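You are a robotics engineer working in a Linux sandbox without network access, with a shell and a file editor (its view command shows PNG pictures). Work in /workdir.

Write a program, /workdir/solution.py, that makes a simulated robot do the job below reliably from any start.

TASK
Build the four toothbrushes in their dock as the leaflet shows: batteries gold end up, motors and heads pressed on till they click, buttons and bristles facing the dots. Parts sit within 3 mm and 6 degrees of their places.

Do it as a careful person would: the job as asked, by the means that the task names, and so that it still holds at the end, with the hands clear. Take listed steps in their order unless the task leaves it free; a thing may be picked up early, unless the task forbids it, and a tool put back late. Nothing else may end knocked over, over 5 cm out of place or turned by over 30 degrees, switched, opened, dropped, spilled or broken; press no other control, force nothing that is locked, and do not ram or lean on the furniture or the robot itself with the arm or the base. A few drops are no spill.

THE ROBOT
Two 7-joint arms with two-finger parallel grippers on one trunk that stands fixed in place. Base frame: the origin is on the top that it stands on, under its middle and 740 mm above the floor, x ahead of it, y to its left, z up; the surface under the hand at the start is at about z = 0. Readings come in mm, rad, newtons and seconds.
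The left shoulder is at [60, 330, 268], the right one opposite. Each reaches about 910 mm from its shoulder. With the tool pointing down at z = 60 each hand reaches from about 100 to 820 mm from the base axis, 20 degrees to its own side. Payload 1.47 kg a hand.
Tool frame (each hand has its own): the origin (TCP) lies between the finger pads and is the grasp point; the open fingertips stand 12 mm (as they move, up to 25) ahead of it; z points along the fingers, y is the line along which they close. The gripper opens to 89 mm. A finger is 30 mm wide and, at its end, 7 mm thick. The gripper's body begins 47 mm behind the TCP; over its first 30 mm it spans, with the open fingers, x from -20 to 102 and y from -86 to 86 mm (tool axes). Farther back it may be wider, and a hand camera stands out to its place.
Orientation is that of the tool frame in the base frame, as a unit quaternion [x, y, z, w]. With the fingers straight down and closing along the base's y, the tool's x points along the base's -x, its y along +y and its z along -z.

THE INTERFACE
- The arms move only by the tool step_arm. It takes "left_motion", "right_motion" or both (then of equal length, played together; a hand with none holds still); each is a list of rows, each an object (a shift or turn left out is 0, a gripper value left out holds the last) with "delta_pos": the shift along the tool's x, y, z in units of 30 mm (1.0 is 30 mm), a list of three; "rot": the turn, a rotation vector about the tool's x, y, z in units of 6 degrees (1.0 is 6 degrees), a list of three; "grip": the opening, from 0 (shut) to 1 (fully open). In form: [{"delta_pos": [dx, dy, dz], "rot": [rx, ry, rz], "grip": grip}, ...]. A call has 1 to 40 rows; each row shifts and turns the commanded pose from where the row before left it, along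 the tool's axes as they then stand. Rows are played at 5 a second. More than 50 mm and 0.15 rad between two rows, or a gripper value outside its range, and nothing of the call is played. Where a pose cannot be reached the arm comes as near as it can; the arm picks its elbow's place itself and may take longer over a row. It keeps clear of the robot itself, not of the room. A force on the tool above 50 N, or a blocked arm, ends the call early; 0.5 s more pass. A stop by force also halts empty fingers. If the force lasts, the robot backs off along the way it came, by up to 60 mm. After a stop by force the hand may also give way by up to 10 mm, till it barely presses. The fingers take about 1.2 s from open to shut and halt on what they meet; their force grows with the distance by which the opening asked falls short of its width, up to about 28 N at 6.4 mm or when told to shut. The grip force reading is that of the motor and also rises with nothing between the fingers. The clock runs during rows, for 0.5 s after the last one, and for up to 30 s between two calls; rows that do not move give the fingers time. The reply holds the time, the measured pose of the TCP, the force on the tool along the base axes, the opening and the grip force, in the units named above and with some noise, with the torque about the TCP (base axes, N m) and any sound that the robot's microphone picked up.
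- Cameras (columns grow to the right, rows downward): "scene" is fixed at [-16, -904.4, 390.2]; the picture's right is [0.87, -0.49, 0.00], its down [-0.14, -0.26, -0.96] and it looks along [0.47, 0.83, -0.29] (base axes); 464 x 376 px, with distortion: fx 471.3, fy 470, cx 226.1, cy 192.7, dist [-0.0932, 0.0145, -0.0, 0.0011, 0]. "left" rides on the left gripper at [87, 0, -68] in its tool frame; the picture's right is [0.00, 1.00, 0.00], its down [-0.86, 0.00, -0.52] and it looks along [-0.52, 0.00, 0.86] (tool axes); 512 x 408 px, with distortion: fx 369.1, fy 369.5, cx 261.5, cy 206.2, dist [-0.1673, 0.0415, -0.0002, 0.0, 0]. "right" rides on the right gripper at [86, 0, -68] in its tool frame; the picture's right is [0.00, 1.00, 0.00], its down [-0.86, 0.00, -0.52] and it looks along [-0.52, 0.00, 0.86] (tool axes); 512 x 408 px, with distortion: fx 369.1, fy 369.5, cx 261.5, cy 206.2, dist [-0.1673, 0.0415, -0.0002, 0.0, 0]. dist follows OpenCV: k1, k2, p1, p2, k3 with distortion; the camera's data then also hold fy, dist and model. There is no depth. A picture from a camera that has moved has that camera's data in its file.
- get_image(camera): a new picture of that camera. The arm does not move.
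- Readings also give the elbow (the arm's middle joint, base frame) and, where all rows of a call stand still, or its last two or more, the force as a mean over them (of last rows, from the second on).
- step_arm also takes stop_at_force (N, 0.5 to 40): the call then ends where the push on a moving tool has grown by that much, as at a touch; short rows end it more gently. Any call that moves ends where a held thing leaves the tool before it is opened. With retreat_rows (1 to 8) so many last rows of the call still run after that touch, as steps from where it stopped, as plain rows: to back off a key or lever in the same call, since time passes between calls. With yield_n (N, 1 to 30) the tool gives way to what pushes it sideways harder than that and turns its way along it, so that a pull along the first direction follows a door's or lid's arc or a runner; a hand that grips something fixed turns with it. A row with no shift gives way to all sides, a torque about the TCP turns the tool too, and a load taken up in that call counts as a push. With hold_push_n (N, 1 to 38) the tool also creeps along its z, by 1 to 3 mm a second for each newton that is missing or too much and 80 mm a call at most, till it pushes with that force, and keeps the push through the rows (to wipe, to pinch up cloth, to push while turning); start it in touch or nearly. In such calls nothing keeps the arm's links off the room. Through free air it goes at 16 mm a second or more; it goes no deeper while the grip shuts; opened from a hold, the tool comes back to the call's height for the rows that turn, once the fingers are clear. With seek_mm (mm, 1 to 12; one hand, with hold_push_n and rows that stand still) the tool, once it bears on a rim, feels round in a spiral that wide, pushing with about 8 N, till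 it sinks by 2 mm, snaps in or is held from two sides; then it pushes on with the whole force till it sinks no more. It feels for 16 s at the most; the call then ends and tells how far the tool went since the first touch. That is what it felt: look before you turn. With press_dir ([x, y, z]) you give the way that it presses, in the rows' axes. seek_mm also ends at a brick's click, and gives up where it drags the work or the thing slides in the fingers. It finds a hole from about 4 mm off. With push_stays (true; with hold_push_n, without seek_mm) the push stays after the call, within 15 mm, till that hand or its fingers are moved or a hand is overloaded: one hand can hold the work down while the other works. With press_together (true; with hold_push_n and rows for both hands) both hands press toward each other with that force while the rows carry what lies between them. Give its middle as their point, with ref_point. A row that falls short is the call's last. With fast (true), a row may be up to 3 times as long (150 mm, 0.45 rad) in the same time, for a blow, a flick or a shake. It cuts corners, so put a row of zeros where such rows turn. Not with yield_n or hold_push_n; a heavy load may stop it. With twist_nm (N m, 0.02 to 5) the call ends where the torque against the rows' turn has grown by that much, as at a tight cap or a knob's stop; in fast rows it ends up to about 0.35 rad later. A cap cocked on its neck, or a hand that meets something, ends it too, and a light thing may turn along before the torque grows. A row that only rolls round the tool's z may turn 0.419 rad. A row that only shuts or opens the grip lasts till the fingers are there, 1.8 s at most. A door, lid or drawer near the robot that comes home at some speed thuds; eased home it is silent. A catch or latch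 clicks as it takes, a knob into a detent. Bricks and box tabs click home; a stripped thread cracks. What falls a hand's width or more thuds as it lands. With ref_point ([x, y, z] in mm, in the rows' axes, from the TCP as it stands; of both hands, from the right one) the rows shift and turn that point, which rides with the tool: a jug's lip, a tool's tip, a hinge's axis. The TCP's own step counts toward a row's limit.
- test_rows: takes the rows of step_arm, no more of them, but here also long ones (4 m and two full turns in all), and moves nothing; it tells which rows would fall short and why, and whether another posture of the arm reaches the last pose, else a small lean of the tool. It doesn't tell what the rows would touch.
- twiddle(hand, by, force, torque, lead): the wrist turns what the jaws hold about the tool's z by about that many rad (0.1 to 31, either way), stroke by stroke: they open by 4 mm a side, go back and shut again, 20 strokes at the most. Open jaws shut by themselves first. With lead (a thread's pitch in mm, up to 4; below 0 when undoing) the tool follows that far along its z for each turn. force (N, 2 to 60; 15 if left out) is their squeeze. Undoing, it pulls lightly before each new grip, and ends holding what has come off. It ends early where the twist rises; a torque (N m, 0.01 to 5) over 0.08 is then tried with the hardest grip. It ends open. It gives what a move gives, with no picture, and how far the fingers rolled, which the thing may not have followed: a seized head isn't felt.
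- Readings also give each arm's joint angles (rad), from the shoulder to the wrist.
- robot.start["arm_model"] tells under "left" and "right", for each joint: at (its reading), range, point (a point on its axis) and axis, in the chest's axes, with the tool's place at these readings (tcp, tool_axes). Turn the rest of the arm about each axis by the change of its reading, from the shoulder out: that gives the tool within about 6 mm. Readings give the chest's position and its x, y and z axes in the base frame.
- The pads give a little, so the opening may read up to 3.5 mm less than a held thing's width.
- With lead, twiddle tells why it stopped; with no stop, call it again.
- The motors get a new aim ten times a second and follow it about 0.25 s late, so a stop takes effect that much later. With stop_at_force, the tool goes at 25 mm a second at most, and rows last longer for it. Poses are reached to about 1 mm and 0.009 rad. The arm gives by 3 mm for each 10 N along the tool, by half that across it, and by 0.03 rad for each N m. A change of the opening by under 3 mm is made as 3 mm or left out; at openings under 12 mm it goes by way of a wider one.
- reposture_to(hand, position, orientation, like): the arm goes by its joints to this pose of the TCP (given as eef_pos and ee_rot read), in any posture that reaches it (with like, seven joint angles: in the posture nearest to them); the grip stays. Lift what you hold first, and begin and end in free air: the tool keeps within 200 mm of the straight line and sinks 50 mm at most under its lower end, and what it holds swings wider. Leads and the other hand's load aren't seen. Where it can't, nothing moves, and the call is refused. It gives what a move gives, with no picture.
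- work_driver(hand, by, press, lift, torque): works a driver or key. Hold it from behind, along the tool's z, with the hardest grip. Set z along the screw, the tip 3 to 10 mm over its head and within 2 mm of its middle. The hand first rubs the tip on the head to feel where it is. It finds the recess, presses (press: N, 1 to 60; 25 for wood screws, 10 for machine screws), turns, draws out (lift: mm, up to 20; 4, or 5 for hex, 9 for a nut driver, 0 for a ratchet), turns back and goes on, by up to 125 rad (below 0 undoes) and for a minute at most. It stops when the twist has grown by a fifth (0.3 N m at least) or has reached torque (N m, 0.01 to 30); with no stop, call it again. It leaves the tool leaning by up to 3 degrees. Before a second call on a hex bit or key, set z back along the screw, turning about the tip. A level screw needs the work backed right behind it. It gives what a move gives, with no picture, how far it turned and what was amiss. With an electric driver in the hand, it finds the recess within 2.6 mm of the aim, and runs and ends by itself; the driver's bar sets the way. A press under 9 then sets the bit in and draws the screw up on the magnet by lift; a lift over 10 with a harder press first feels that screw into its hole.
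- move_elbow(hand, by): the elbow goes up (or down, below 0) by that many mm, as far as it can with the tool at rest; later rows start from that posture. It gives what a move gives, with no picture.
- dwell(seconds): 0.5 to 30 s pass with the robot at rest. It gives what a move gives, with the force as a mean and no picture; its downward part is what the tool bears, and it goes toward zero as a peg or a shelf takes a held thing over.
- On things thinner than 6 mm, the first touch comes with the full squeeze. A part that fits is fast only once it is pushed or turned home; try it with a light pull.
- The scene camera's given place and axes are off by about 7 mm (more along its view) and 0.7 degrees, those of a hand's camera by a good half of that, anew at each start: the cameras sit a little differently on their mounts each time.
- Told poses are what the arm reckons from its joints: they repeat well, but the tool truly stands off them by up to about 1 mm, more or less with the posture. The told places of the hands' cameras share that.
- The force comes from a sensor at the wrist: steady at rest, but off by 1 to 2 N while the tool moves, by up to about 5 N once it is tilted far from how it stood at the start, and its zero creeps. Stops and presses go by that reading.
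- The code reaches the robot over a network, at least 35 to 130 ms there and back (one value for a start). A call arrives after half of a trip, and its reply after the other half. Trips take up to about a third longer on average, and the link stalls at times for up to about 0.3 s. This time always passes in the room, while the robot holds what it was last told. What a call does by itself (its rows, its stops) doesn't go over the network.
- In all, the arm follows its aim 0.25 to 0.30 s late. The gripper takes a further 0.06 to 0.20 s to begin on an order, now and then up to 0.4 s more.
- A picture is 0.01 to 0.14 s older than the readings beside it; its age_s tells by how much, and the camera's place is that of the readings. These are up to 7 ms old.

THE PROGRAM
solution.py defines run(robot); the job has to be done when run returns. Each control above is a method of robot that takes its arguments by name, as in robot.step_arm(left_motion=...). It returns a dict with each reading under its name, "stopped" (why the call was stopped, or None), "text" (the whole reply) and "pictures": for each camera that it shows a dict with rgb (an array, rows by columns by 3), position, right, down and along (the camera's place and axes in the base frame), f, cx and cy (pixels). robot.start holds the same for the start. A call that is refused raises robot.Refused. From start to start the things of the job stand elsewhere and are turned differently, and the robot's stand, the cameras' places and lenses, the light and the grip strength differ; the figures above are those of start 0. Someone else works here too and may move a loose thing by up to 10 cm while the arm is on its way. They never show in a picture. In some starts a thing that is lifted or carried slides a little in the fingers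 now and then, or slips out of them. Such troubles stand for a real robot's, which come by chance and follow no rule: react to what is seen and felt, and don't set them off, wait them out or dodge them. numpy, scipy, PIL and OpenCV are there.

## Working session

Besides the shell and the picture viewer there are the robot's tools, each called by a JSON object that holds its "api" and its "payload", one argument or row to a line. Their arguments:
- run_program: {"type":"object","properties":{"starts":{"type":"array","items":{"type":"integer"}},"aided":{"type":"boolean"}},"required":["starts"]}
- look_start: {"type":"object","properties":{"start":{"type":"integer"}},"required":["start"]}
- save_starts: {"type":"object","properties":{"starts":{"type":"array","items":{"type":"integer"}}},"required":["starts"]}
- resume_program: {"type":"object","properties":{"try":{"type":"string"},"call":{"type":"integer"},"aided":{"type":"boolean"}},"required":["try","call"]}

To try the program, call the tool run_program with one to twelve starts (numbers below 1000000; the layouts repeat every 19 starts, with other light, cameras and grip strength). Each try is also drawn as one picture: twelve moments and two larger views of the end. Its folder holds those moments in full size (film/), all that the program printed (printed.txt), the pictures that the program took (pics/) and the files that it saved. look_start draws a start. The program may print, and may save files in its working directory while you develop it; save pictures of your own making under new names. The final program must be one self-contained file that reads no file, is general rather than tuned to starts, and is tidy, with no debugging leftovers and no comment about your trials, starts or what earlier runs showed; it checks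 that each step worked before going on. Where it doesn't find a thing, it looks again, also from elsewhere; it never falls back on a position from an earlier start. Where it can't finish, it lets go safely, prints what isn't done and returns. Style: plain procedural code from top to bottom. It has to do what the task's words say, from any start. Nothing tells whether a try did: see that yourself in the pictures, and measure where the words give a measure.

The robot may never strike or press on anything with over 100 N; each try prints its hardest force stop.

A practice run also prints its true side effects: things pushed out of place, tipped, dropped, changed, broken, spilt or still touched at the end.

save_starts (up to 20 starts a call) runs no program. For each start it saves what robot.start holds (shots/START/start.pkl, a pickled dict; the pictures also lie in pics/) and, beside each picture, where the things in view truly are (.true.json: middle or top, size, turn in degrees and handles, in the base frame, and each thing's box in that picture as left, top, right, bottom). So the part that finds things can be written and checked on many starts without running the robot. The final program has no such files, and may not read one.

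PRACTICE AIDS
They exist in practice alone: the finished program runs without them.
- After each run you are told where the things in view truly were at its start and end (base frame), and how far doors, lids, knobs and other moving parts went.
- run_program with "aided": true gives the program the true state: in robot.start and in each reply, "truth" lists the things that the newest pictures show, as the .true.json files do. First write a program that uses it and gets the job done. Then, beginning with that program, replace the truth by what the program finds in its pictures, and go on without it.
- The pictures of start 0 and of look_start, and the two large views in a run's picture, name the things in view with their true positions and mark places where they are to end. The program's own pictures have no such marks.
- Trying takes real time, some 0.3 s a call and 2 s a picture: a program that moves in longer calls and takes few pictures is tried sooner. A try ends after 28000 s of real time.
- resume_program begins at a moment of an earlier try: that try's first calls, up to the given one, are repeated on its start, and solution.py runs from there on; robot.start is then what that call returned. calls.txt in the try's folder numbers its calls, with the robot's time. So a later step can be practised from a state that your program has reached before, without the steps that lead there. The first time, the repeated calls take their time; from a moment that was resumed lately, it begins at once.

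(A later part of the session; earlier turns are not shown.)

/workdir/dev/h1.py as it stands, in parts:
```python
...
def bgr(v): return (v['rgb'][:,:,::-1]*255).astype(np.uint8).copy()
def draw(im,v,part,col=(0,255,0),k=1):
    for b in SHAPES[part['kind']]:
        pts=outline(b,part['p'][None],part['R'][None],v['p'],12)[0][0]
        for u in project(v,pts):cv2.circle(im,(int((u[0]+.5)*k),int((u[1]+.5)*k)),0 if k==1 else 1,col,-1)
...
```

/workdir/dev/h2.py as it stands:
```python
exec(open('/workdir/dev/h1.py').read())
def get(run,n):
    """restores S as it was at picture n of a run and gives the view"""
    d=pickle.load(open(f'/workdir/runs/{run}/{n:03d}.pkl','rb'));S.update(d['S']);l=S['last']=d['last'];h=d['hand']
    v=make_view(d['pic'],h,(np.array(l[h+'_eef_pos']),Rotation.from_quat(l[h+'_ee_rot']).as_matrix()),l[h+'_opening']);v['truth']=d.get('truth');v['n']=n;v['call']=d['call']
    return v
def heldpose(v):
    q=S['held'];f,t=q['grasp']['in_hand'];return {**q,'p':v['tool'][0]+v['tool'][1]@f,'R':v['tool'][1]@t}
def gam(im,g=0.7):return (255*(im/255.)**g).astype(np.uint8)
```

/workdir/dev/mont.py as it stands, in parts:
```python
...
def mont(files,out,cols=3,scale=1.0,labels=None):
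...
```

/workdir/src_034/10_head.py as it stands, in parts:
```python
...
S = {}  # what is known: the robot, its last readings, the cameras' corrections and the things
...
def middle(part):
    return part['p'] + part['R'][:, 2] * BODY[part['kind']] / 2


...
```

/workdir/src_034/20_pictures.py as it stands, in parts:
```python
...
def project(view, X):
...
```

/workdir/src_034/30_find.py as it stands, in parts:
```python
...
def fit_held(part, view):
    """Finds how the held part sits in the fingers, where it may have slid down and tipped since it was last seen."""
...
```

```bash
cd /workdir; for s in 100 105 113 103 107 110 112 97; do echo "== $s"; grep -E "OFF|OPENING|TROUBLE|END|CRASH|REFUSED|TEST|SHORT" runs/034_start$s/log.txt | cut -c1-190 | grep -v "TROUBLE install\|TROUBLE insert" | head -32; done
```

```text
== 100
[159|34]     OPENING 24.4 -> 23.9 28.4
[288|50]     OPENING 24.4 -> 23.9 28.3
[595|92]   REFUSED reposture_to it found no way there; nothing moved [0.18, 0.3, -0.05, 2.17, -1.94, -0.82, 0.96] [0.59, 0.21, -0.03, 2.19, -1.61, -0.22, 0.26] [443.4, -60.9, 170.0] [456.98,
[607|92]   REFUSED reposture_to it found no way there; nothing moved [0.48, 0.22, 0.1, 2.15, -1.78, -0.2, 0.43] [1.0, 0.13, -0.01, 2.21, -1.28, 0.39, -0.43] [456.6, 70.3, 173.0] [390.65, 135
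[691|100]     SHORT r p[280.2 110.2 152.9] r 311 yaw 45 pitch -0 by [ -0.7  -2.5 -12.2] [ 1.   0.2  0.1  2.1 -0.   0.9 -2. ] t: 1004.5 left_eef_pos: [370.3, 639.1, 379.3] left_ee_rot: [0.707
[730|106]     OPENING 24.8 -> 24.4 27.7
[830|118]     SHORT r p[280.4  49.3 152.9] r 357 yaw 52 pitch 0 by [ -1.5  -2.8 -11.8] [ 0.8  0.   0.2  2.3  0.   0.8 -2.1] t: 1200.6 left_eef_pos: [370.3, 639.1, 379.3] left_ee_rot: [0.707,
[975|136]     SHORT r p[280.5  -9.5 152.9] r 389 yaw -55 pitch -0 by [ -2.   -2.2 -10.6] [ 0.9 -0.2  0.1  2.5  0.   0.8 -2.2] t: 1402.0 left_eef_pos: [370.3, 639.1, 379.1] left_ee_rot: [0.70
[1079|149]     SHORT r p[280.4 -70.5 152.9] r 340 yaw -50 pitch 0 by [ -2.5  -3.3 -11.1] [ 0.9 -0.3  0.   2.6  0.   0.8 -2.3] t: 1536.0 left_eef_pos: [370.3, 639.2, 379.1] left_ee_rot: [0.70
[1182|162]   REFUSED reposture_to it found no way there; nothing moved [1.07, -0.68, -0.43, 2.6, 1.47, -0.33, -0.13] [1.14, -0.44, -0.24, 2.42, 0.6, 0.3, -1.0] [490.1, -193.6, 363.6] [372.48
[1364|185]     SHORT r p[281.3 111.9 258.3] r 311 yaw 45 pitch 0 by [-0.4 -2.  -8.4] [ 1.   0.1  0.1  1.9 -0.   1.2 -2. ] t: 1897.2 left_eef_pos: [370.2, 639.3, 378.9] left_ee_rot: [0.707, -
[1415|194]     SHORT r p[281.5  52.3 257.5] r 355 yaw 52 pitch 0 by [-0.5 -1.9 -7.9] [ 1.  -0.1  0.   2.1  0.   1.2 -2.1] t: 1963.0 left_eef_pos: [370.1, 639.3, 378.8] left_ee_rot: [0.707, -
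[1484|204]     SHORT r p[282.2  -8.3 259.2] r 391 yaw -55 pitch -0 by [-1.2 -2.8 -8.3] [ 0.9 -0.3  0.   2.3  0.   1.2 -2.2] t: 2049.3 left_eef_pos: [370.1, 639.5, 378.8] left_ee_rot: [0.707,
[1536|213]     SHORT r p[281.8 -67.5 257.7] r 344 yaw -50 pitch -0 by [-2.5 -2.1 -8. ] [ 0.9 -0.5  0.   2.4  0.   1.2 -2.3] t: 2112.6 left_eef_pos: [369.9, 639.5, 378.8] left_ee_rot: [0.707,
[1549|216] END real 1652 cpu 125 sim 2127
== 105
[517|82]     OPENING 23.2 -> 0.0 14.8
[518|83]   TROUBLE set_down the blue motor slipped out of the fingers
[675|108]     SHORT r p[280.2 -49.8 152.9] r 356 yaw -51 pitch 0 by [ -2.1  -2.8 -10.8] [ 0.9 -0.3  0.   2.6  0.   0.8 -2.2] t: 935.4 left_eef_pos: [370.2, 639.6, 380.2] left_ee_rot: [0.707,
[781|121]     SHORT r p[ 280.2 -110.9  152.9] r 311 yaw -45 pitch 0 by [ -3.1  -2.6 -10.6] [ 0.8 -0.4 -0.   2.7 -0.   0.9 -2.3] t: 1070.4 left_eef_pos: [370.2, 639.6, 380.2] left_ee_rot: [0.
[872|133]     SHORT r p[ 280.4 -170.2  152.9] r 272 yaw -36 pitch 0 by [ -2.   -2.1 -10.4] [ 0.7 -0.6 -0.   2.8 -0.   0.9 -2.5] t: 1195.4 left_eef_pos: [370.2, 639.6, 380.2] left_ee_rot: [0.
[995|148]     SHORT r p[280.3   9.8 152.9] r 389 yaw 56 pitch 0 by [ -2.6  -2.8 -11.8] [ 0.9 -0.1  0.   2.4  0.   0.8 -2.2] t: 1362.8 left_eef_pos: [370.3, 639.6, 380.1] left_ee_rot: [-0.707
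[1086|160]   TEST r p[ 132.4 -396.3   30.4] r 98 yaw -168 pitch -30 q[-0.2 -0.6 -0.4  3.  -0.3  1.2  0.1]  row 1, 2 (row 1: the robot's body; short by 3.0 mm and 0.0 rad; no clear post. from
[1273|183]     SHORT r p[281.5  12.9 257.2] r 387 yaw 55 pitch -0 by [-1.8 -2.  -8.9] [ 1.  -0.2  0.   2.2  0.   1.2 -2.1] t: 1721.5 left_eef_pos: [370.3, 639.6, 380.1] left_ee_rot: [-0.707,
[1318|192]     SHORT r p[281.8 -48.2 257.4] r 359 yaw -52 pitch -0 by [-1.1 -1.8 -8.8] [ 0.9 -0.4  0.   2.4  0.   1.2 -2.2] t: 1776.4 left_eef_pos: [370.3, 639.5, 380.1] left_ee_rot: [-0.707
[1354|199]     OPENING 11.6 -> 0.0 18.5
[1447|217]     SHORT r p[ 283.3 -167.9  257.8] r 276 yaw -36 pitch -0 by [ -2.3  -1.6 -11.6] [ 0.7 -0.7 -0.   2.6 -0.   1.3 -2.5] t: 1941.2 left_eef_pos: [370.2, 639.6, 379.8] left_ee_rot: [
[1497|226]     SHORT r p[ 282.  -107.6  257.8] r 314 yaw -45 pitch -0 by [-1.5 -1.7 -9.1] [ 0.8 -0.6 -0.   2.5 -0.   1.2 -2.3] t: 2007.8 left_eef_pos: [370.2, 639.6, 379.8] left_ee_rot: [-0.
[1510|229] END real 1562 cpu 135 sim 2022
== 113
[111|27]     OPENING 24.8 -> 0.0 18.9
[462|113]   TROUBLE inspect the orange handle was not found
[664|149]     OPENING 24.8 -> 0.0 18.0
[828|187]     OPENING 24.8 -> 24.4 27.9
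[884|194]     OPENING 14.0 -> 13.6 27.7
[1009|219]   TROUBLE pick the gold battery is not where it was
[1297|269]   TEST l p[ 33.8 221.7  26.5] r 111 yaw -76 pitch 60 q[-2.8  0.  -0.8  2.8 -0.3  1.3  3. ]  row 1, 2 (row 1: the robot's body; short by 20.0 mm and 0.0 rad; no clear post. from he
[1310|269]   TEST l p[ 38.8 221.7  26.6] r 110 yaw -79 pitch 60 q[-2.8  0.  -0.8  2.8 -0.4  1.4  3. ]  row 1, 2 (row 1: the robot's body; short by 25.0 mm and 0.0 rad; no clear post. from he
[1489|290]   REFUSED reposture_to it found no way there; nothing moved [0.73, -0.02, 0.01, 2.15, 2.17, -0.86, -1.44] [0.56, -0.16, -0.01, 2.26, 1.71, -0.2, -0.5] [482.8, -208.0, 275.3] [573.
[1501|290]   REFUSED reposture_to it found no way there; nothing moved [0.59, -0.15, -0.05, 2.23, 1.83, -0.21, -0.63] [0.39, -0.31, -0.04, 2.38, 1.25, 0.46, 0.43] [573.4, -162.1, 329.1] [532
[1563|296]     SHORT r p[279.6 110.2 150.4] r 311 yaw 45 pitch -0 by [0.8 0.1 2.6] [ 1.1  0.2  0.   2.1 -0.   0.9 -2. ] t: 2478.3 left_eef_pos: [370.0, 639.1, 379.6] left_ee_rot: [-0.706, 0.
[1590|298]     SHORT r p[279.3 111.2 152.9] r 310 yaw 45 pitch 0 by [ -1.5  -1.1 -11.9] [ 1.   0.2  0.1  2.1 -0.   0.9 -2. ] t: 2508.1 left_eef_pos: [370.0, 639.1, 379.6] left_ee_rot: [-0.70
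[1640|305]   fit_held pink motor view -> None d [-0.   0.3 -0. ] foot [19.8  0.  52.3] T[2.9 0.3 4.9] tilt 28 yaw -167.0 OFF vs 0
[1647|306]   fit_held pink motor view -> None d [0.  0.5 0. ] foot [19.8  0.  52.3] T[2.5 0.3 4.6] tilt 28 yaw -167.0 OFF vs 0
[1662|308]  is_seated pink motor -> False  T[  83.3   14.5 -111. ] tilt 90 yaw -79.0 OFF
[1668|310]  is_seated pink motor -> False  T[  83.3   14.6 -111. ] tilt 90 yaw -79.0 OFF
[1852|340]     SHORT r p[279.7 -10.2 152.9] r 388 yaw -55 pitch 0 by [ -2.6  -3.7 -10.8] [ 0.9 -0.2  0.1  2.5  0.   0.8 -2.2] t: 2879.0 left_eef_pos: [370.0, 639.6, 380.0] left_ee_rot: [0.70
[1979|358]     SHORT r p[279.4 -69.7 152.9] r 340 yaw -50 pitch 0 by [ -2.   -1.7 -10.7] [ 0.9 -0.3  0.   2.6  0.   0.8 -2.3] t: 3069.1 left_eef_pos: [369.8, 639.7, 380.2] left_ee_rot: [0.70
[2077|369]     SHORT l p[280.4  51.1 152.9] r 356 yaw 52 pitch 0 by [ -2.7   2.9 -10.2] [ 0.9 -0.3  0.   2.6  0.   0.8 -2.2] t: 3191.8 left_eef_pos: [277.7, 54.0, 142.7] left_ee_rot: [-0.003
[2308|399]   REFUSED reposture_to it found no way there; nothing moved [1.24, -0.49, 0.02, 2.41, -0.43, 1.13, -1.71] [1.75, -0.64, 0.01, 2.69, -0.4, 1.17, -0.59] [245.6, -10.5, 286.8] [83.58
[2397|412]     SHORT r p[280.6 112.4 256.9] r 310 yaw 44 pitch -0 by [-0.8 -1.3 -7.4] [ 1.   0.1  0.1  1.9 -0.   1.2 -2. ] t: 3638.1 left_eef_pos: [369.9, 639.4, 380.0] left_ee_rot: [-0.707,
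[2450|421]     SHORT r p[280.2  52.5 256.7] r 354 yaw 51 pitch 0 by [-1.5 -1.8 -7.5] [ 1.  -0.1  0.   2.1  0.   1.1 -2.1] t: 3703.5 left_eef_pos: [369.9, 639.4, 380.0] left_ee_rot: [-0.707, 
[2506|430]     SHORT r p[280.3  -7.2 256.6] r 391 yaw -56 pitch -0 by [-1.2 -1.7 -6.8] [ 0.9 -0.3  0.1  2.3  0.   1.1 -2.2] t: 3774.2 left_eef_pos: [369.8, 639.7, 379.9] left_ee_rot: [-0.707
[2558|439]     SHORT r p[280.8 -68.1 258. ] r 343 yaw -50 pitch 0 by [-1.  -1.6 -7. ] [ 0.9 -0.5  0.   2.4  0.   1.2 -2.3] t: 3836.2 left_eef_pos: [369.8, 639.7, 379.9] left_ee_rot: [-0.707,
[2571|442] END real 2685 cpu 328 sim 3851
== 103
[380|58]   REFUSED reposture_to it found no way there; nothing moved [1.19, -0.22, -0.1, 1.75, 1.67, -0.62, -1.95] [1.29, -0.17, -0.08, 1.76, 0.8, 0.03, -1.82] [470.4, -4.1, 634.8] [319.83, 
[396|58]     OPENING 24.8 -> 24.4 27.3
[485|72]     OPENING 14.1 -> 0.0 20.0
[660|102]   TEST r p[151.7 183.3 170. ] r 173 yaw -122 pitch 53 q[ 1.5  0.1  0.3  1.6 -0.9  1.7  1.7]  row 3, 4, 5, 6, 7, 8, 9, 10 (row 3: the other arm; short by 19.0 mm and 0.0 rad; no cle
[662|102]   TEST r p[150.  183.3 170. ] r 172 yaw -121 pitch 60 q[ 1.7  0.1  0.1  1.6 -1.   1.7  1.8]  row 3, 4, 5, 6, 7, 8, 9, 10 (row 3: the other arm; short by 27.0 mm and 0.0 rad; anothe
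[664|102]   TEST r p[153.3 183.3 170. ] r 174 yaw -122 pitch 45 q[ 1.6  0.1  0.1  1.5 -0.8  1.7  1.7]  row 3, 4, 5, 6, 7, 8, 9, 10 (row 3: the other arm; short by 11.0 mm and 0.0 rad; no cle
[685|103]     SHORT l p[162.5 183.6  26.5] r 179 yaw -125 pitch 60 by [-0.2  0.1 22.3] [ 1.7  0.9  0.6  2.8  1.9 -1.3  0.7] t: 1061.0 left_eef_pos: [162.3, 183.7, 48.8] left_ee_rot: [0.867, 
[686|103]   TROUBLE pick the fingers missed the gold battery
[690|103]   REFUSED reposture_to it found no way there; nothing moved [1.38, -0.53, 0.42, 2.72, 1.04, 0.14, -1.46] [1.41, -0.67, 0.22, 2.69, 0.37, 0.83, -1.9] [19.9, -109.7, 269.9] [11.88, -
[709|106]   TEST r p[153.4 183.4 170. ] r 174 yaw -123 pitch 45 q[ 1.5  0.1  0.2  1.5 -0.8  1.7  1.7]  row 3, 4, 5, 6, 7, 8, 9, 10 (row 3: the other arm; short by 11.0 mm and 0.0 rad; no cle
[711|106]   TEST r p[150.9 183.4 170. ] r 172 yaw -122 pitch 60 q[ 1.6  0.1  0.2  1.6 -1.   1.7  1.8]  row 3, 4, 5, 6, 7, 8, 9, 10 (row 3: the other arm; short by 27.0 mm and 0.0 rad; anothe
[713|106]   TEST r p[148.9 183.4 170. ] r 171 yaw -121 pitch 53 q[ 1.5  0.1  0.2  1.6 -0.9  1.7  1.8]  row 3, 4, 5, 6, 7, 8, 9, 10 (row 3: the other arm; short by 20.0 mm and 0.0 rad; no cle
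[738|107]   TROUBLE pick the fingers missed the gold battery
[844|120]   REFUSED reposture_to it found no way there; nothing moved [1.07, -0.19, -0.06, 2.49, 2.19, -0.7, -1.42] [1.13, -0.21, -0.04, 2.52, 1.34, -0.28, -1.32] [379.6, 147.8, 204.8] [404.
[856|120]   REFUSED reposture_to it found no way there; nothing moved [1.08, -0.21, -0.0, 2.54, 1.25, -0.28, -1.23] [1.18, -0.23, -0.03, 2.54, 0.49, 0.13, -1.22] [403.5, -29.1, 268.8] [279.9
[931|128]   fit_held blue motor view -> None d [ 0.  -0.9  0. ] foot [24.9  0.  56.5] T[ 3.4 -0.8  2.5] tilt 25 yaw -168.0 OFF vs 18
[938|129]   fit_held blue motor view -> None d [-0.  -0.7 -0. ] foot [24.9  0.  56.5] T[ 4.6 -0.9  1.2] tilt 7 yaw -169.0 OFF vs 0
[946|130]   fit_held blue motor view -> None d [-0.  -0.8 -0. ] foot [24.9  0.  56.5] T[ 4.5 -1.2  1.4] tilt 7 yaw -169.0 OFF vs 0
[963|131]   fit_held blue motor view -> None d [-0.  -0.6 -0. ] foot [24.9  0.  56.5] T[ 3.8 -1.2  0.6] tilt 4 yaw -169.0 OFF vs 0
[980|132]   fit_held blue motor view -> None d [-0. -1. -0.] foot [24.9  0.  56.5] T[ 3.9 -0.3  1.2] tilt 3 yaw -169.0 OFF vs 0
[997|133]   fit_held blue motor view -> None d [-0.  -1.1 -0. ] foot [24.9  0.  56.5] T[ 3.6 -0.4  1.1] tilt 2 yaw -169.0 OFF vs 0
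[1014|134]   fit_held blue motor view -> None d [-0.  -0.8 -0. ] foot [24.9  0.  56.5] T[ 4.1 -0.3  1.4] tilt 2 yaw -169.0 OFF vs 0
[1081|140]     SHORT r p[330.3  58.6 152.9] r 383 yaw 45 pitch 0 by [ -1.7  -3.  -10.8] [ 1.   0.1 -0.1  2.2  0.   0.9 -2.2] t: 1574.8 left_eef_pos: [371.0, 639.4, 379.7] left_ee_rot: [0.708
[1231|158]     SHORT r p[330.1  -1.3 152.9] r 425 yaw -50 pitch 0 by [ -2.   -2.4 -11. ] [ 0.8 -0.   0.1  2.3  0.   0.8 -2.3] t: 1791.5 left_eef_pos: [371.1, 639.6, 379.7] left_ee_rot: [-0.7
[1339|173]     SHORT r p[330.3 -62.  152.9] r 381 yaw -45 pitch 0 by [ -2.6  -2.9 -10.6] [ 0.8 -0.2  0.   2.5  0.   0.8 -2.4] t: 1963.1 left_eef_pos: [371.2, 639.6, 379.6] left_ee_rot: [-0.7
[1490|191]     SHORT r p[ 330.7 -121.2  152.9] r 342 yaw -38 pitch 0 by [-2.1 -1.7 -9.4] [ 0.7 -0.3 -0.   2.6 -0.   0.8 -2.5] t: 2170.3 left_eef_pos: [371.2, 639.7, 379.5] left_ee_rot: [-0.7
[1639|210]   REFUSED reposture_to it found no way there; nothing moved [1.02, -0.25, 0.55, 2.66, 1.54, -0.28, -1.14] [0.94, -0.3, 0.26, 2.51, 0.76, 0.39, -1.74] [216.3, 77.6, 208.3] [227.08,
[1645|210]     OPENING 19.2 -> 0.0 15.0
[1774|235]   REFUSED reposture_to it found no way there; nothing moved [0.04, -0.39, 0.64, 2.48, 1.73, 0.08, 1.77] [-0.1, -0.28, 0.93, 2.41, 2.59, -0.52, 1.29] [481.3, 74.1, 303.4] [391.36, 
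[1790|235]     OPENING 19.2 -> 0.0 14.8
[1790|235]   TROUBLE set_down the purple ring slipped out of the fingers
[1939|261]     SHORT r p[331.5  62.  258.5] r 381 yaw 44 pitch 0 by [-1.5 -1.8 -6.3] [ 0.7  0.   0.2  2.   0.   1.2 -2.2] t: 2813.2 left_eef_pos: [369.5, 639.1, 380.1] left_ee_rot: [0.708, -
== 107
[619|93]     SHORT r p[328.4 161.6 152.9] r 317 yaw 32 pitch 0 by [ -1.   -1.5 -12.9] [ 1.1  0.4  0.   1.8  0.   1.  -2.1] t: 873.5 left_eef_pos: [370.4, 639.1, 379.9] left_ee_rot: [-0.707, 
[649|98]     SHORT r p[ 401.1 -266.2   80.7] r 347 yaw 8 pitch 23 by [-2.3  0.3 -3.4] [ 1.6  1.3 -1.6  2.2  1.   1.6  2.2] t: 928.1 left_eef_pos: [370.7, 638.9, 379.8] left_ee_rot: [-0.707, 
[778|112]     SHORT r p[328.5 101.8 152.9] r 352 yaw 40 pitch -0 by [ -1.9  -1.  -11.3] [ 1.   0.2  0.   2.  -0.   0.9 -2.1] t: 1104.3 left_eef_pos: [370.7, 638.9, 379.8] left_ee_rot: [-0.70
[875|123]     SHORT l p[328.8  41.4 152.9] r 394 yaw 48 pitch 0 by [ -2.3   2.8 -10.6] [ 0.8 -0.1  0.   2.5  0.   0.8 -2.3] t: 1231.0 left_eef_pos: [326.5, 44.2, 142.3] left_ee_rot: [-0.005,
[908|128]   REFUSED reposture_to it found no way there; nothing moved [0.64, -0.12, -0.04, 2.2, 1.9, -0.34, -2.06] [0.8, -0.18, -0.01, 2.3, 1.14, 0.01, -1.83] [563.7, -160.0, 318.6] [504.03,
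[1008|137]     SHORT r p[328.7 -18.5 152.9] r 411 yaw -49 pitch 0 by [ -2.7  -2.  -10.7] [ 0.7 -0.1  0.1  2.4  0.   0.8 -2.3] t: 1386.4 left_eef_pos: [370.8, 638.7, 380.1] left_ee_rot: [-0.7
[1280|174]     SHORT r p[329.1 163.4 258.1] r 316 yaw 32 pitch -0 by [-0.9 -1.6 -7.3] [ 1.   0.3  0.   1.6 -0.   1.3 -2.1] t: 1726.8 left_eef_pos: [370.9, 638.6, 379.9] left_ee_rot: [-0.707,
[1331|183]     SHORT r p[329.3 102.4 259. ] r 353 yaw 40 pitch -0 by [-0.7 -0.7 -7.4] [ 1.   0.1  0.   1.8 -0.   1.2 -2.1] t: 1786.8 left_eef_pos: [370.7, 638.7, 379.9] left_ee_rot: [-0.707,
[1385|192]     SHORT r p[329.5  43.6 257.7] r 393 yaw 47 pitch -0 by [-1.5 -1.6 -7.2] [ 0.9 -0.1  0.   2.   0.   1.1 -2.2] t: 1851.5 left_eef_pos: [370.7, 638.7, 379.9] left_ee_rot: [-0.707,
[1442|201]     SHORT r p[329.7 -17.6 257.4] r 413 yaw -49 pitch 0 by [-1.4 -1.6 -6.5] [ 0.8 -0.2  0.   2.2  0.   1.2 -2.3] t: 1915.9 left_eef_pos: [370.7, 638.7, 379.9] left_ee_rot: [-0.707,
[1455|204] END real 1539 cpu 121 sim 1931
== 110
[146|31]     OPENING 24.4 -> 23.9 27.7
[345|57]   TEST r p[150.7 175.5 170. ] r 179 yaw -121 pitch 45 q[ 1.5  0.1  0.3  1.5 -0.8  1.7  1.7]  row 3, 4, 5, 6, 7, 8, 9, 10 (row 3: the other arm; short by 9.0 mm and 0.0 rad; no clear
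[347|57]   TEST r p[149.1 175.5 170. ] r 178 yaw -121 pitch 53 q[ 1.7  0.1  0.1  1.5 -0.9  1.7  1.8]  row 3, 4, 5, 6, 7, 8, 9, 10 (row 3: the other arm; short by 18.0 mm and 0.0 rad; no clea
[349|57]   TEST r p[147.5 175.6 170. ] r 178 yaw -121 pitch 60 q[ 1.7  0.1  0.1  1.6 -1.   1.7  1.8]  row 3, 4, 5, 6, 7, 8, 9, 10 (row 3: the other arm; short by 26.0 mm and 0.0 rad; another
[423|65]   fit_held gold battery view -> None d [-0.   0.5 -0. ] foot [26.4  0.  44. ] T[-3.  -0.2  0. ] tilt 1 yaw -6.0 OFF vs 0
[625|92]     OPENING 24.8 -> 24.4 27.8
[725|103]     SHORT r p[329.9  61.  152.9] r 381 yaw 45 pitch 0 by [ -1.1  -1.1 -11. ] [ 1.   0.1 -0.   2.2  0.   0.9 -2.2] t: 1032.1 left_eef_pos: [369.6, 640.1, 380.1] left_ee_rot: [0.708,
[842|116]     SHORT r p[330.2  -0.1 152.9] r 426 yaw -50 pitch 0 by [ -1.5  -2.3 -10.3] [ 0.7 -0.   0.2  2.3  0.   0.8 -2.3] t: 1169.0 left_eef_pos: [369.6, 640.0, 380.0] left_ee_rot: [0.708
[930|129]     SHORT r p[330.2 -59.9 152.9] r 382 yaw -45 pitch 0 by [ -3.   -1.8 -10.3] [ 0.7 -0.2  0.1  2.5  0.   0.8 -2.4] t: 1292.4 left_eef_pos: [369.6, 640.0, 380.0] left_ee_rot: [0.708
[1033|142]     SHORT r p[ 330.4 -119.4  152.9] r 343 yaw -38 pitch 0 by [ -3.2  -1.6 -10. ] [ 0.7 -0.3 -0.   2.6 -0.   0.8 -2.5] t: 1423.4 left_eef_pos: [369.6, 640.0, 380.0] left_ee_rot: [0
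[1067|147]   refine yellow ring (view,view,view,view) -> None score 0.47 mid [ 195.7 -336.3    7.6] tilt 23 head -176 T[-1.7 -0.7 -2.6] tilt 0 yaw -176.0 OFF
[1077|148]   refine yellow ring (view) 1 -> None score 0.47 mid [ 196.1 -336.2    7.4] tilt 21 head -175 T[-2.1 -0.8 -2.4] tilt 0 yaw -176.0 OFF
[1325|179]     SHORT r p[331.6  62.4 257. ] r 381 yaw 44 pitch 0 by [-1.4 -0.9 -6.8] [ 0.7  0.   0.2  2.   0.   1.2 -2.2] t: 1799.0 left_eef_pos: [369.6, 639.9, 380.0] left_ee_rot: [0.708, -
[1378|188]     SHORT r p[330.9   1.  257.8] r 426 yaw 50 pitch -0 by [-0.7 -1.  -6.4] [ 0.9 -0.2  0.   2.2  0.   1.1 -2.3] t: 1862.7 left_eef_pos: [369.7, 639.8, 379.9] left_ee_rot: [0.708, 
[1428|197]     SHORT r p[331.3 -58.1 258.2] r 384 yaw -45 pitch -0 by [-0.5 -1.5 -5.8] [ 0.8 -0.3  0.   2.3  0.   1.2 -2.4] t: 1931.4 left_eef_pos: [369.7, 639.8, 379.9] left_ee_rot: [0.708,
[1478|206]     SHORT r p[ 331.7 -118.   257.4] r 345 yaw -38 pitch -0 by [-1.8 -0.6 -6.8] [ 0.7 -0.5 -0.   2.4 -0.   1.2 -2.5] t: 1990.5 left_eef_pos: [369.8, 639.8, 379.6] left_ee_rot: [0.7
[1491|209] END real 1539 cpu 115 sim 2005
== 112
[266|49]     OPENING 24.8 -> 0.0 14.8
[356|68]     OPENING 24.1 -> 23.5 24.1
[364|70]   fit_held teal handle view -> None d [-0.   0.4  0. ] foot [43.2  0.  64.6] T[-3.  -0.4  1. ] tilt 5 yaw 145.0 OFF vs 0
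[368|71]   fit_held teal handle view -> None d [ 0.   0.4 -0. ] foot [43.2  0.  64.6] T[-3.  -0.2  0.3] tilt 5 yaw 145.0 OFF vs 0
[402|73]   fit_held teal handle view -> None d [-0.   0.5 -0. ] foot [43.2  0.  64.6] T[-3.5 -0.4 -0.1] tilt 4 yaw 145.0 OFF vs 0
[419|74]   fit_held teal handle view -> None d [-0.   0.2 -0. ] foot [43.2  0.  64.6] T[-3.3 -0.3  0.2] tilt 4 yaw 145.0 OFF vs 0
[436|75]   fit_held teal handle view -> None d [-0.   0.6  0. ] foot [43.2  0.  64.6] T[-3.6 -0.3  0.6] tilt 4 yaw 145.0 OFF vs 0
[453|76]   fit_held teal handle view -> None d [-0.   0.2 -0. ] foot [43.2  0.  64.6] T[-3.3  0.3  0.2] tilt 4 yaw 145.0 OFF vs 0
[464|77]   fit_held teal handle view -> None d [-0.   0.5 -0. ] foot [43.2  0.  64.6] T[-3.8  0.5  0.6] tilt 4 yaw 144.0 OFF vs 0
[468|77]   REFUSED reposture_to it found no way there; nothing moved [-1.25, 0.22, -1.44, 2.29, 1.07, 0.03, 0.35] [-2.07, 0.31, -1.95, 2.35, 1.77, -0.3, 0.88] [-477.9, 525.0, 248.6] [-134.85
[479|77]   TEST l p[-134.9 -136.2  304.4] r 275 yaw 87 pitch -25 q[-1.7  0.2 -2.   2.3  1.6 -0.3  0.8]  row 5 (row 5: the robot's body; short by 24.0 mm and 0.07 rad; no clear post. from her
[479|77]   REFUSED reposture_to it found no way there; nothing moved [-1.75, 0.19, -2.01, 2.35, 1.56, -0.35, 0.83] [-0.88, 0.18, -1.33, 2.17, 0.87, 0.37, 0.33] [-257.2, -85.6, 299.8] [-282.9
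[827|123]   REFUSED reposture_to it found no way there; nothing moved [0.63, -0.03, 0.19, 2.12, 1.88, -0.38, -1.9] [0.9, -0.05, 0.06, 2.19, 1.08, -0.01, -1.66] [536.0, -49.5, 317.8] [456.81,
[835|123]     SHORT r p[500.6  68.5 346.7] r 512 yaw -92 pitch 51 by [ 0.7 -0.9 -2.9] [ 0.6 -0.   0.3  2.2  1.4 -0.1 -1.7] t: 1129.1 left_eef_pos: [370.7, 639.1, 380.0] left_ee_rot: [-0.707,
[837|123]     SHORT r p[480.3  95.3 346. ] r 481 yaw -85 pitch 49 by [-0.2  1.3  2.8] [ 0.7 -0.   0.3  2.2  1.3 -0.1 -1.7] t: 1130.3 left_eef_pos: [370.8, 639.1, 380.0] left_ee_rot: [-0.707,
[847|124]   fit_held blue motor view -> None d [0.  0.4 0. ] foot [29.2 -0.  39.6] T[6.7 0.6 1.7] tilt 26 yaw -167.0 OFF vs 0
[862|126]   fit_held blue motor view -> None d [0.  0.2 0. ] foot [29.2 -0.  39.6] T[ 8.  -2.3 -3.4] tilt 23 yaw 177.0 OFF vs 0
[869|127]   fit_held blue motor view -> None d [0.  0.2 0. ] foot [29.2 -0.  39.6] T[ 8.5 -2.3 -2.4] tilt 23 yaw 177.0 OFF vs 0
[887|129]  is_seated blue motor -> False  T[  86.3  -12.3 -111. ] tilt 90 yaw 86.0 OFF
[893|131]  is_seated blue motor -> False  T[  86.3  -12.2 -111. ] tilt 90 yaw 86.0 OFF
[1080|161]     SHORT r p[328.8   1.7 152.9] r 424 yaw 51 pitch 0 by [ -2.5  -1.7 -11. ] [ 0.7 -0.   0.2  2.3  0.   0.8 -2.3] t: 1454.0 left_eef_pos: [370.3, 640.0, 380.1] left_ee_rot: [-0.70
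[1185|174]     SHORT r p[329.1 -59.6 152.9] r 381 yaw -45 pitch 0 by [ -2.8  -2.1 -10.7] [ 0.7 -0.2  0.1  2.5  0.   0.8 -2.4] t: 1579.2 left_eef_pos: [370.3, 640.0, 380.1] left_ee_rot: [-0.7
[1322|190]     SHORT r p[ 329.1 -119.1  152.9] r 342 yaw -38 pitch 0 by [-3.  -1.5 -9.6] [ 0.7 -0.3 -0.   2.6 -0.   0.8 -2.5] t: 1767.0 left_eef_pos: [370.6, 639.8, 379.9] left_ee_rot: [-0.7
[1410|200]     SHORT l p[330.5  61.1 152.9] r 381 yaw 45 pitch 0 by [ -2.4   2.3 -10.6] [ 0.8 -0.2  0.   2.5  0.   0.8 -2.4] t: 1877.3 left_eef_pos: [328.1, 63.4, 142.3] left_ee_rot: [-0.003
[1496|211]     OPENING 20.7 -> 19.7 23.8
[1662|234]     SHORT r p[329.9  62.7 256.9] r 380 yaw 45 pitch 0 by [-1.5 -1.8 -9. ] [ 0.7  0.   0.3  2.   0.   1.2 -2.2] t: 2196.7 left_eef_pos: [370.9, 640.0, 380.1] left_ee_rot: [-0.706, 
[1716|243]     SHORT r p[331.    1.8 258.1] r 426 yaw 50 pitch -0 by [-1.5 -1.  -7.3] [ 0.8 -0.2  0.   2.2  0.   1.1 -2.2] t: 2259.8 left_eef_pos: [370.8, 640.0, 380.0] left_ee_rot: [-0.706,
[1751|250]     OPENING 11.6 -> 0.0 19.5
[1845|269]     SHORT r p[ 331.3 -117.4  257. ] r 345 yaw -38 pitch 0 by [-1.9 -1.6 -7.8] [ 0.7 -0.4 -0.   2.4 -0.   1.2 -2.5] t: 2421.5 left_eef_pos: [369.9, 640.2, 379.5] left_ee_rot: [-0.7
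[1876|275]   TROUBLE pick there is no way to grip the orange head
[1897|278]   TROUBLE pick there is no way to grip the orange head
[1918|281]   TROUBLE pick there is no way to grip the orange head
== 97
[225|41]     OPENING 24.5 -> 23.9 27.4
[521|82]   REFUSED reposture_to it found no way there; nothing moved [-0.15, -0.05, -0.13, 2.38, -2.38, -0.64, 1.58] [0.68, -0.12, -0.06, 2.49, -1.8, 0.25, 0.37] [431.5, -288.3, 169.6] [453.
[609|91]     SHORT r p[280.1  11.4 152.9] r 387 yaw 55 pitch 0 by [-3.  -1.5 -9.9] [ 1.  -0.1  0.   2.4  0.   0.8 -2.1] t: 886.2 left_eef_pos: [370.6, 639.1, 379.7] left_ee_rot: [-0.706, 0.7
[709|103]     SHORT r p[280.2 -49.4 152.9] r 357 yaw -52 pitch 0 by [ -2.4  -2.1 -10.6] [ 0.9 -0.3  0.   2.6  0.   0.8 -2.2] t: 1025.8 left_eef_pos: [370.6, 639.1, 379.7] left_ee_rot: [-0.70
[825|115]     SHORT r p[ 280.  -108.6  152.9] r 312 yaw -45 pitch 0 by [-3.7 -1.7 -9.7] [ 0.8 -0.4 -0.   2.7 -0.   0.9 -2.3] t: 1175.0 left_eef_pos: [370.8, 638.9, 379.4] left_ee_rot: [-0.70
[969|133]     SHORT r p[ 280.3 -169.1  152.9] r 273 yaw -36 pitch 0 by [-3.  -1.7 -9.3] [ 0.7 -0.6 -0.   2.8 -0.   0.9 -2.5] t: 1378.8 left_eef_pos: [370.8, 638.9, 379.4] left_ee_rot: [-0.70
[1127|153]   REFUSED reposture_to it found no way there; nothing moved [0.69, -0.7, 0.05, 2.78, -0.05, 1.31, 2.84] [0.68, -0.38, -0.0, 2.37, 0.17, 1.36, -2.52] [217.9, -206.0, 169.3] [278.22
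[1256|169]     SHORT r p[281.   12.4 257.7] r 387 yaw 55 pitch -0 by [-1.2 -2.4 -6.8] [ 1.  -0.2  0.   2.2 -0.   1.1 -2.1] t: 1770.1 left_eef_pos: [370.8, 638.9, 379.4] left_ee_rot: [-0.706,
[1310|178]     SHORT r p[281.2 -47.8 257.2] r 359 yaw -52 pitch 0 by [-0.6 -1.3 -5.9] [ 0.9 -0.4  0.   2.4  0.   1.2 -2.2] t: 1837.6 left_eef_pos: [370.9, 638.8, 379.5] left_ee_rot: [-0.706,
[1360|187]     SHORT r p[ 280.8 -108.4  257.5] r 313 yaw -45 pitch 0 by [-1.2 -1.5 -5.8] [ 0.8 -0.6 -0.   2.5 -0.   1.2 -2.3] t: 1909.7 left_eef_pos: [370.9, 638.8, 379.5] left_ee_rot: [-0.7
[1411|196]     SHORT r p[ 282.2 -167.9  257.3] r 275 yaw -36 pitch -0 by [-2.  -1.9 -7.1] [ 0.7 -0.7 -0.   2.6 -0.   1.3 -2.5] t: 1975.7 left_eef_pos: [370.9, 638.8, 379.5] left_ee_rot: [-0.
[1424|199] END real 1546 cpu 113 sim 1991
```

```bash
cd /workdir; cat dev/q14.py; echo; cat dev/s11.py; grep -nE "^\[(15[89]|16[0-6])[0-9]\|" runs/034_start113/log.txt | cut -c1-200 | head -40; grep -E "^\[(8[0-8])[0-9]\|" runs/034_start112/log.txt | cut -c1-200
```

```text
exec(open('/workdir/dev/h2.py').read())
ims=[];L=[]
for a in sys.argv[2:]:
    r,n,k=a.split(':');r=glob.glob(f'/workdir/runs/*{r}')[-1].split('/')[-1]
    v=get(r,int(n));q=S['parts'][int(k)];im=cv2.resize(bgr(v),None,fx=2,fy=2,interpolation=cv2.INTER_CUBIC)
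    u=(2*project(v,middle(q))).astype(int)
    ims.append(cv2.copyMakeBorder(im,300,300,300,300,0)[u[1]+300-150:u[1]+300+150,u[0]+300-150:u[0]+300+150]);L.append(a)
mont(ims,'v/a.png',int(sys.argv[1]),1,L)

exec(open('/workdir/dev/h2.py').read())
import re,inspect as I
src=open('src/30_find.py').read();a=src.index('def fit_held');b=src.index('def fit_dock')
exec(src[a:b].replace("    if size[best] > 1.5:","    S['dbg']=(x[best],scores[best],scores[size<=1.5].max())\n    if size[best] > 1.5:"))
HALF={'handle':39,'battery':25,'motor':37,'ring':4.5,'head':38};n_all=0
for r in sorted(glob.glob('runs/02[01]_*')+glob.glob('runs/02[4-9]_*')+glob.glob('runs/03*')):
    if sys.argv[1:] and not any(a in r for a in sys.argv[1:]):continue
    for l in open(r+'/log.txt'):
        m=re.match(r'\[\d+\|(\d+)\] +fit_held',l)
        if not m:continue
        v=get(r[5:],int(m[1]));q=S['held'];g=q['grasp'];g.setdefault('down',-g['R'][2]);f0,t0=g['in_hand']
        T=[x for x in v['truth'] or [] if 'centre' in x and q['kind'] in x['name'] and (q['colour'] in x['name'] or q['kind']=='battery')]
        def err():
            h=heldpose(v);c=h['p']+h['R']@[2*(q['kind']=='head'),0,HALF[q['kind']]]
            if not T:return np.zeros(3),0
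            t=min(T,key=lambda t:np.linalg.norm(t['centre']-c));e=(t['centre']-c)@v['tool'][1]
            return (e,t['tilt']-tilt_of(h)) if np.linalg.norm(e)<35 else (np.zeros(3),0)
        e0=err();fit_held(q,v);e1=err();n_all+=1
        if (g['in_hand'][0]!=f0).any() or np.linalg.norm(e1[0][::2])>3 or abs(e1[1])>3.5:
            print(r[5:8],r.split('start')[1],m[1],q['kind'],'lean %.0f'%lean_to_stand((0,t0)),S['dbg'][0].astype(int),'%.2f>%.2f'%S['dbg'][1:],'err',e0[0][::2].round(1),round(e0[1]),'->',e1[0][::2].round(1),round(e1[1]),flush=True)
print(n_all)
297:[1585|298]   button_bearing blue motor view -> -168.27  T[ 0.7 -0.2  1. ] tilt 0 yaw -77.0
298:[1586|298]   close_on right 25 -> True 24.8
299:[1588|298]      sound [280.5, 113.2, 151.0] [-1.4, -4.1, 17.4] None ['heard: snap']
300:[1588|298]   press_home blue motor -> None True [280.5 113.2 151. ] [-1.4, -4.1, 17.4]
301:[1590|298]     SHORT r p[279.3 111.2 152.9] r 310 yaw 45 pitch 0 by [ -1.5  -1.1 -11.9] [ 1.   0.2  0.1  2.1 -0.   0.9 -2. ] t: 2508.1 left_eef_pos: [370.0, 639.1, 379.6] left_ee_rot: [-0.706, 0.7
302:[1592|299]   button_bearing blue motor view -> -177.29  T[ 0.7 -1.2  0. ] tilt 0 yaw -89.0
303:[1593|299]   close_on right 25 -> True 24.8
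304:[1594|299]   press_home blue motor -> None True [278.  110.2 141.1] [-0.2, 1.4, -0.1]
305:[1602|300]   button_bearing blue motor view -> -180.38  T[ 0.7 -1.2  0. ] tilt 0 yaw -91.0
306:[1603|300] > install pink motor
307:[1603|300]  > inspect pink motor
308:[1617|303]   refine pink motor (view,view,view) -> None score 0.59 mid [ 458.4 -346.4   23. ] tilt 89 head -102 T[0.4 0.1 0.8] tilt 90 yaw 168.0
309:[1625|304]   refine pink motor (view) 1 -> None score 0.59 mid [ 458.6 -347.1   22.9] tilt 89 head -102 T[0.4 0.8 0.9] tilt 90 yaw 168.0
310:[1625|304]   shows pink motor (view) -> 0.50 
311:[1631|304]   close_on right 25 -> True 24.4
312:[1632|304]  pick pink motor -> True right in_hand [18.8  0.  45.3] axis [-40.1   0.  -40.9] cost 6.4 R(yaw -102.0 pitch 45.0) op 24.4
313:[1632|304]  > insert pink motor
314:[1640|305]   fit_held pink motor view -> None d [-0.   0.3 -0. ] foot [19.8  0.  52.3] T[2.9 0.3 4.9] tilt 28 yaw -167.0 OFF vs 0
315:[1640|305]   fit_dock (view) -> False 
316:[1640|305]   fit_target pink motor view -> ([279.5  50.7   0. ],True) 
317:[1640|305]   fit_target pink motor view -> ([279.5  50.7   0. ],True) 
318:[1647|306]   fit_held pink motor view -> None d [0.  0.5 0. ] foot [19.8  0.  52.3] T[2.5 0.3 4.6] tilt 28 yaw -167.0 OFF vs 0
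319:[1647|306]   fit_target pink motor view -> ([279.5  50.9   0. ],True) 
320:[1655|306]  let_go pink motor docked -> None [280.4  50.6  98. ] tilt 0.2
321:[1659|307]   fit_dock (view) -> True 
322:[1659|307]   seated pink motor [-0.1  0.1 -1.5] 0.16 0.2
323:[1662|308]   fit_dock (view) -> True 
324:[1662|308]   seated pink motor [ 0.1  0.3 -0.9] 0.16 0.56
325:[1662|308]  is_seated pink motor -> False  T[  83.3   14.5 -111. ] tilt 90 yaw -79.0 OFF
326:[1662|308]  TROUBLE install the pink motor does not sit in its place
327:[1662|308] > recover pink motor
328:[1665|309]   fit_dock (view) -> True 
329:[1665|309]   seated pink motor [-0.  -0.1 -0.9] 0.13 0.24
330:[1668|310]   fit_dock (view) -> True 
331:[1668|310]   seated pink motor [ 0.   0.4 -0.4] 0.14 0.56
332:[1668|310]  is_seated pink motor -> False  T[  83.3   14.6 -111. ] tilt 90 yaw -79.0 OFF
333:[1668|310]  > survey
[801|119]   fit_dock (view) -> True 
[801|119]   seated gold battery [-0.1  0.3 -1.6] 0.47 0.83
[801|119]  is_seated gold battery -> True  T[2.1 0.5 0. ] tilt 0 yaw -169.0
[801|119] > install blue motor
[801|119]  > inspect blue motor
[810|122]   refine blue motor (view,view,view) -> None score 0.56 mid [ 472.3 -157.6   22.2] tilt 89 head 176 T[ 0.7 -0.2  1.6] tilt 90 yaw 87.0
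[820|123]   refine blue motor (view) 1 -> None score 0.56 mid [ 471.7 -159.1   22.1] tilt 89 head 177 T[1.3 1.4 1.7] tilt 90 yaw 87.0
[820|123]   shows blue motor (view) -> 0.52 
[824|123]   close_on right 25 -> True 24.5
[825|123]  pick blue motor -> True right in_hand [29.2 -0.  39.6] axis [-49.3   0.  -29.2] cost 6.7 R(yaw 177.1 pitch 30.0) op 24.5
[825|123]  > insert blue motor
[827|123]   REFUSED reposture_to it found no way there; nothing moved [0.63, -0.03, 0.19, 2.12, 1.88, -0.38, -1.9] [0.9, -0.05, 0.06, 2.19, 1.08, -0.01, -1.66] [536.0, -49.5, 317.8] [456.81, 119.12, 3
[835|123]     SHORT r p[500.6  68.5 346.7] r 512 yaw -92 pitch 51 by [ 0.7 -0.9 -2.9] [ 0.6 -0.   0.3  2.2  1.4 -0.1 -1.7] t: 1129.1 left_eef_pos: [370.7, 639.1, 380.0] left_ee_rot: [-0.707, 0.707, 0.
[837|123]     SHORT r p[480.3  95.3 346. ] r 481 yaw -85 pitch 49 by [-0.2  1.3  2.8] [ 0.7 -0.   0.3  2.2  1.3 -0.1 -1.7] t: 1130.3 left_eef_pos: [370.8, 639.1, 380.0] left_ee_rot: [-0.707, 0.707, 0.
[847|124]   fit_held blue motor view -> None d [0.  0.4 0. ] foot [29.2 -0.  39.6] T[6.7 0.6 1.7] tilt 26 yaw -167.0 OFF vs 0
[847|124]   fit_dock (view) -> False 
[847|124]   fit_target blue motor view -> ([328.4  60.5   0. ],False) 
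[847|124]   > check_dock left
[854|125]    fit_dock (view) -> True 
[862|126]   fit_held blue motor view -> None d [0.  0.2 0. ] foot [29.2 -0.  39.6] T[ 8.  -2.3 -3.4] tilt 23 yaw 177.0 OFF vs 0
[862|126]   fit_target blue motor view -> ([330.1  60.8   0. ],True) 
[869|127]   fit_held blue motor view -> None d [0.  0.2 0. ] foot [29.2 -0.  39.6] T[ 8.5 -2.3 -2.4] tilt 23 yaw 177.0 OFF vs 0
[869|127]   fit_target blue motor view -> ([330.   60.6   0. ],True) 
[877|127]  let_go blue motor docked -> None [330.3  60.7  98.3] tilt 0.3
[884|128]   fit_dock (view) -> True 
[884|128]   seated blue motor [-0.1 -1.   0.9] 0.13 0.21
[887|129]   fit_dock (view) -> True 
[887|129]   seated blue motor [-0.1 -0.2  1.7] 0.2 0.6
[887|129]  is_seated blue motor -> False  T[  86.3  -12.3 -111. ] tilt 90 yaw 86.0 OFF
[887|129]  TROUBLE install the blue motor does not sit in its place
[887|129] > recover blue motor
```

```bash
cd /workdir; export OMP_NUM_THREADS=1 OPENBLAS_NUM_THREADS=1; cat > dev/q15.py <<'E'
# held part pictures with the fitted outline: q15.py cols run:pic ...
exec(open('/workdir/dev/h2.py').read())
ims=[];L=[]
for a in sys.argv[2:]:
    r,n=a.split(':');r=glob.glob(f'/workdir/runs/*{r}')[-1].split('/')[-1]
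    v=get(r,int(n));q=S['held'];im=cv2.resize(gam(bgr(v)),None,fx=2,fy=2,interpolation=cv2.INTER_CUBIC)
    fit_held(q,v);draw(im,v,heldpose(v),(0,255,0),2)
    u=(2*project(v,middle(heldpose(v)))).astype(int)
    ims.append(cv2.copyMakeBorder(im,300,300,300,300,0)[u[1]+300-230:u[1]+300+230,u[0]+300-150:u[0]+300+150]);L.append(a)
mont(ims,'v/a.png',int(sys.argv[1]),1,L)
E
python3 dev/q15.py 5 034_start113:305 034_start112:124 034_start103:128 034_start103:129 034_start112:70
```

```text
(no output)
```

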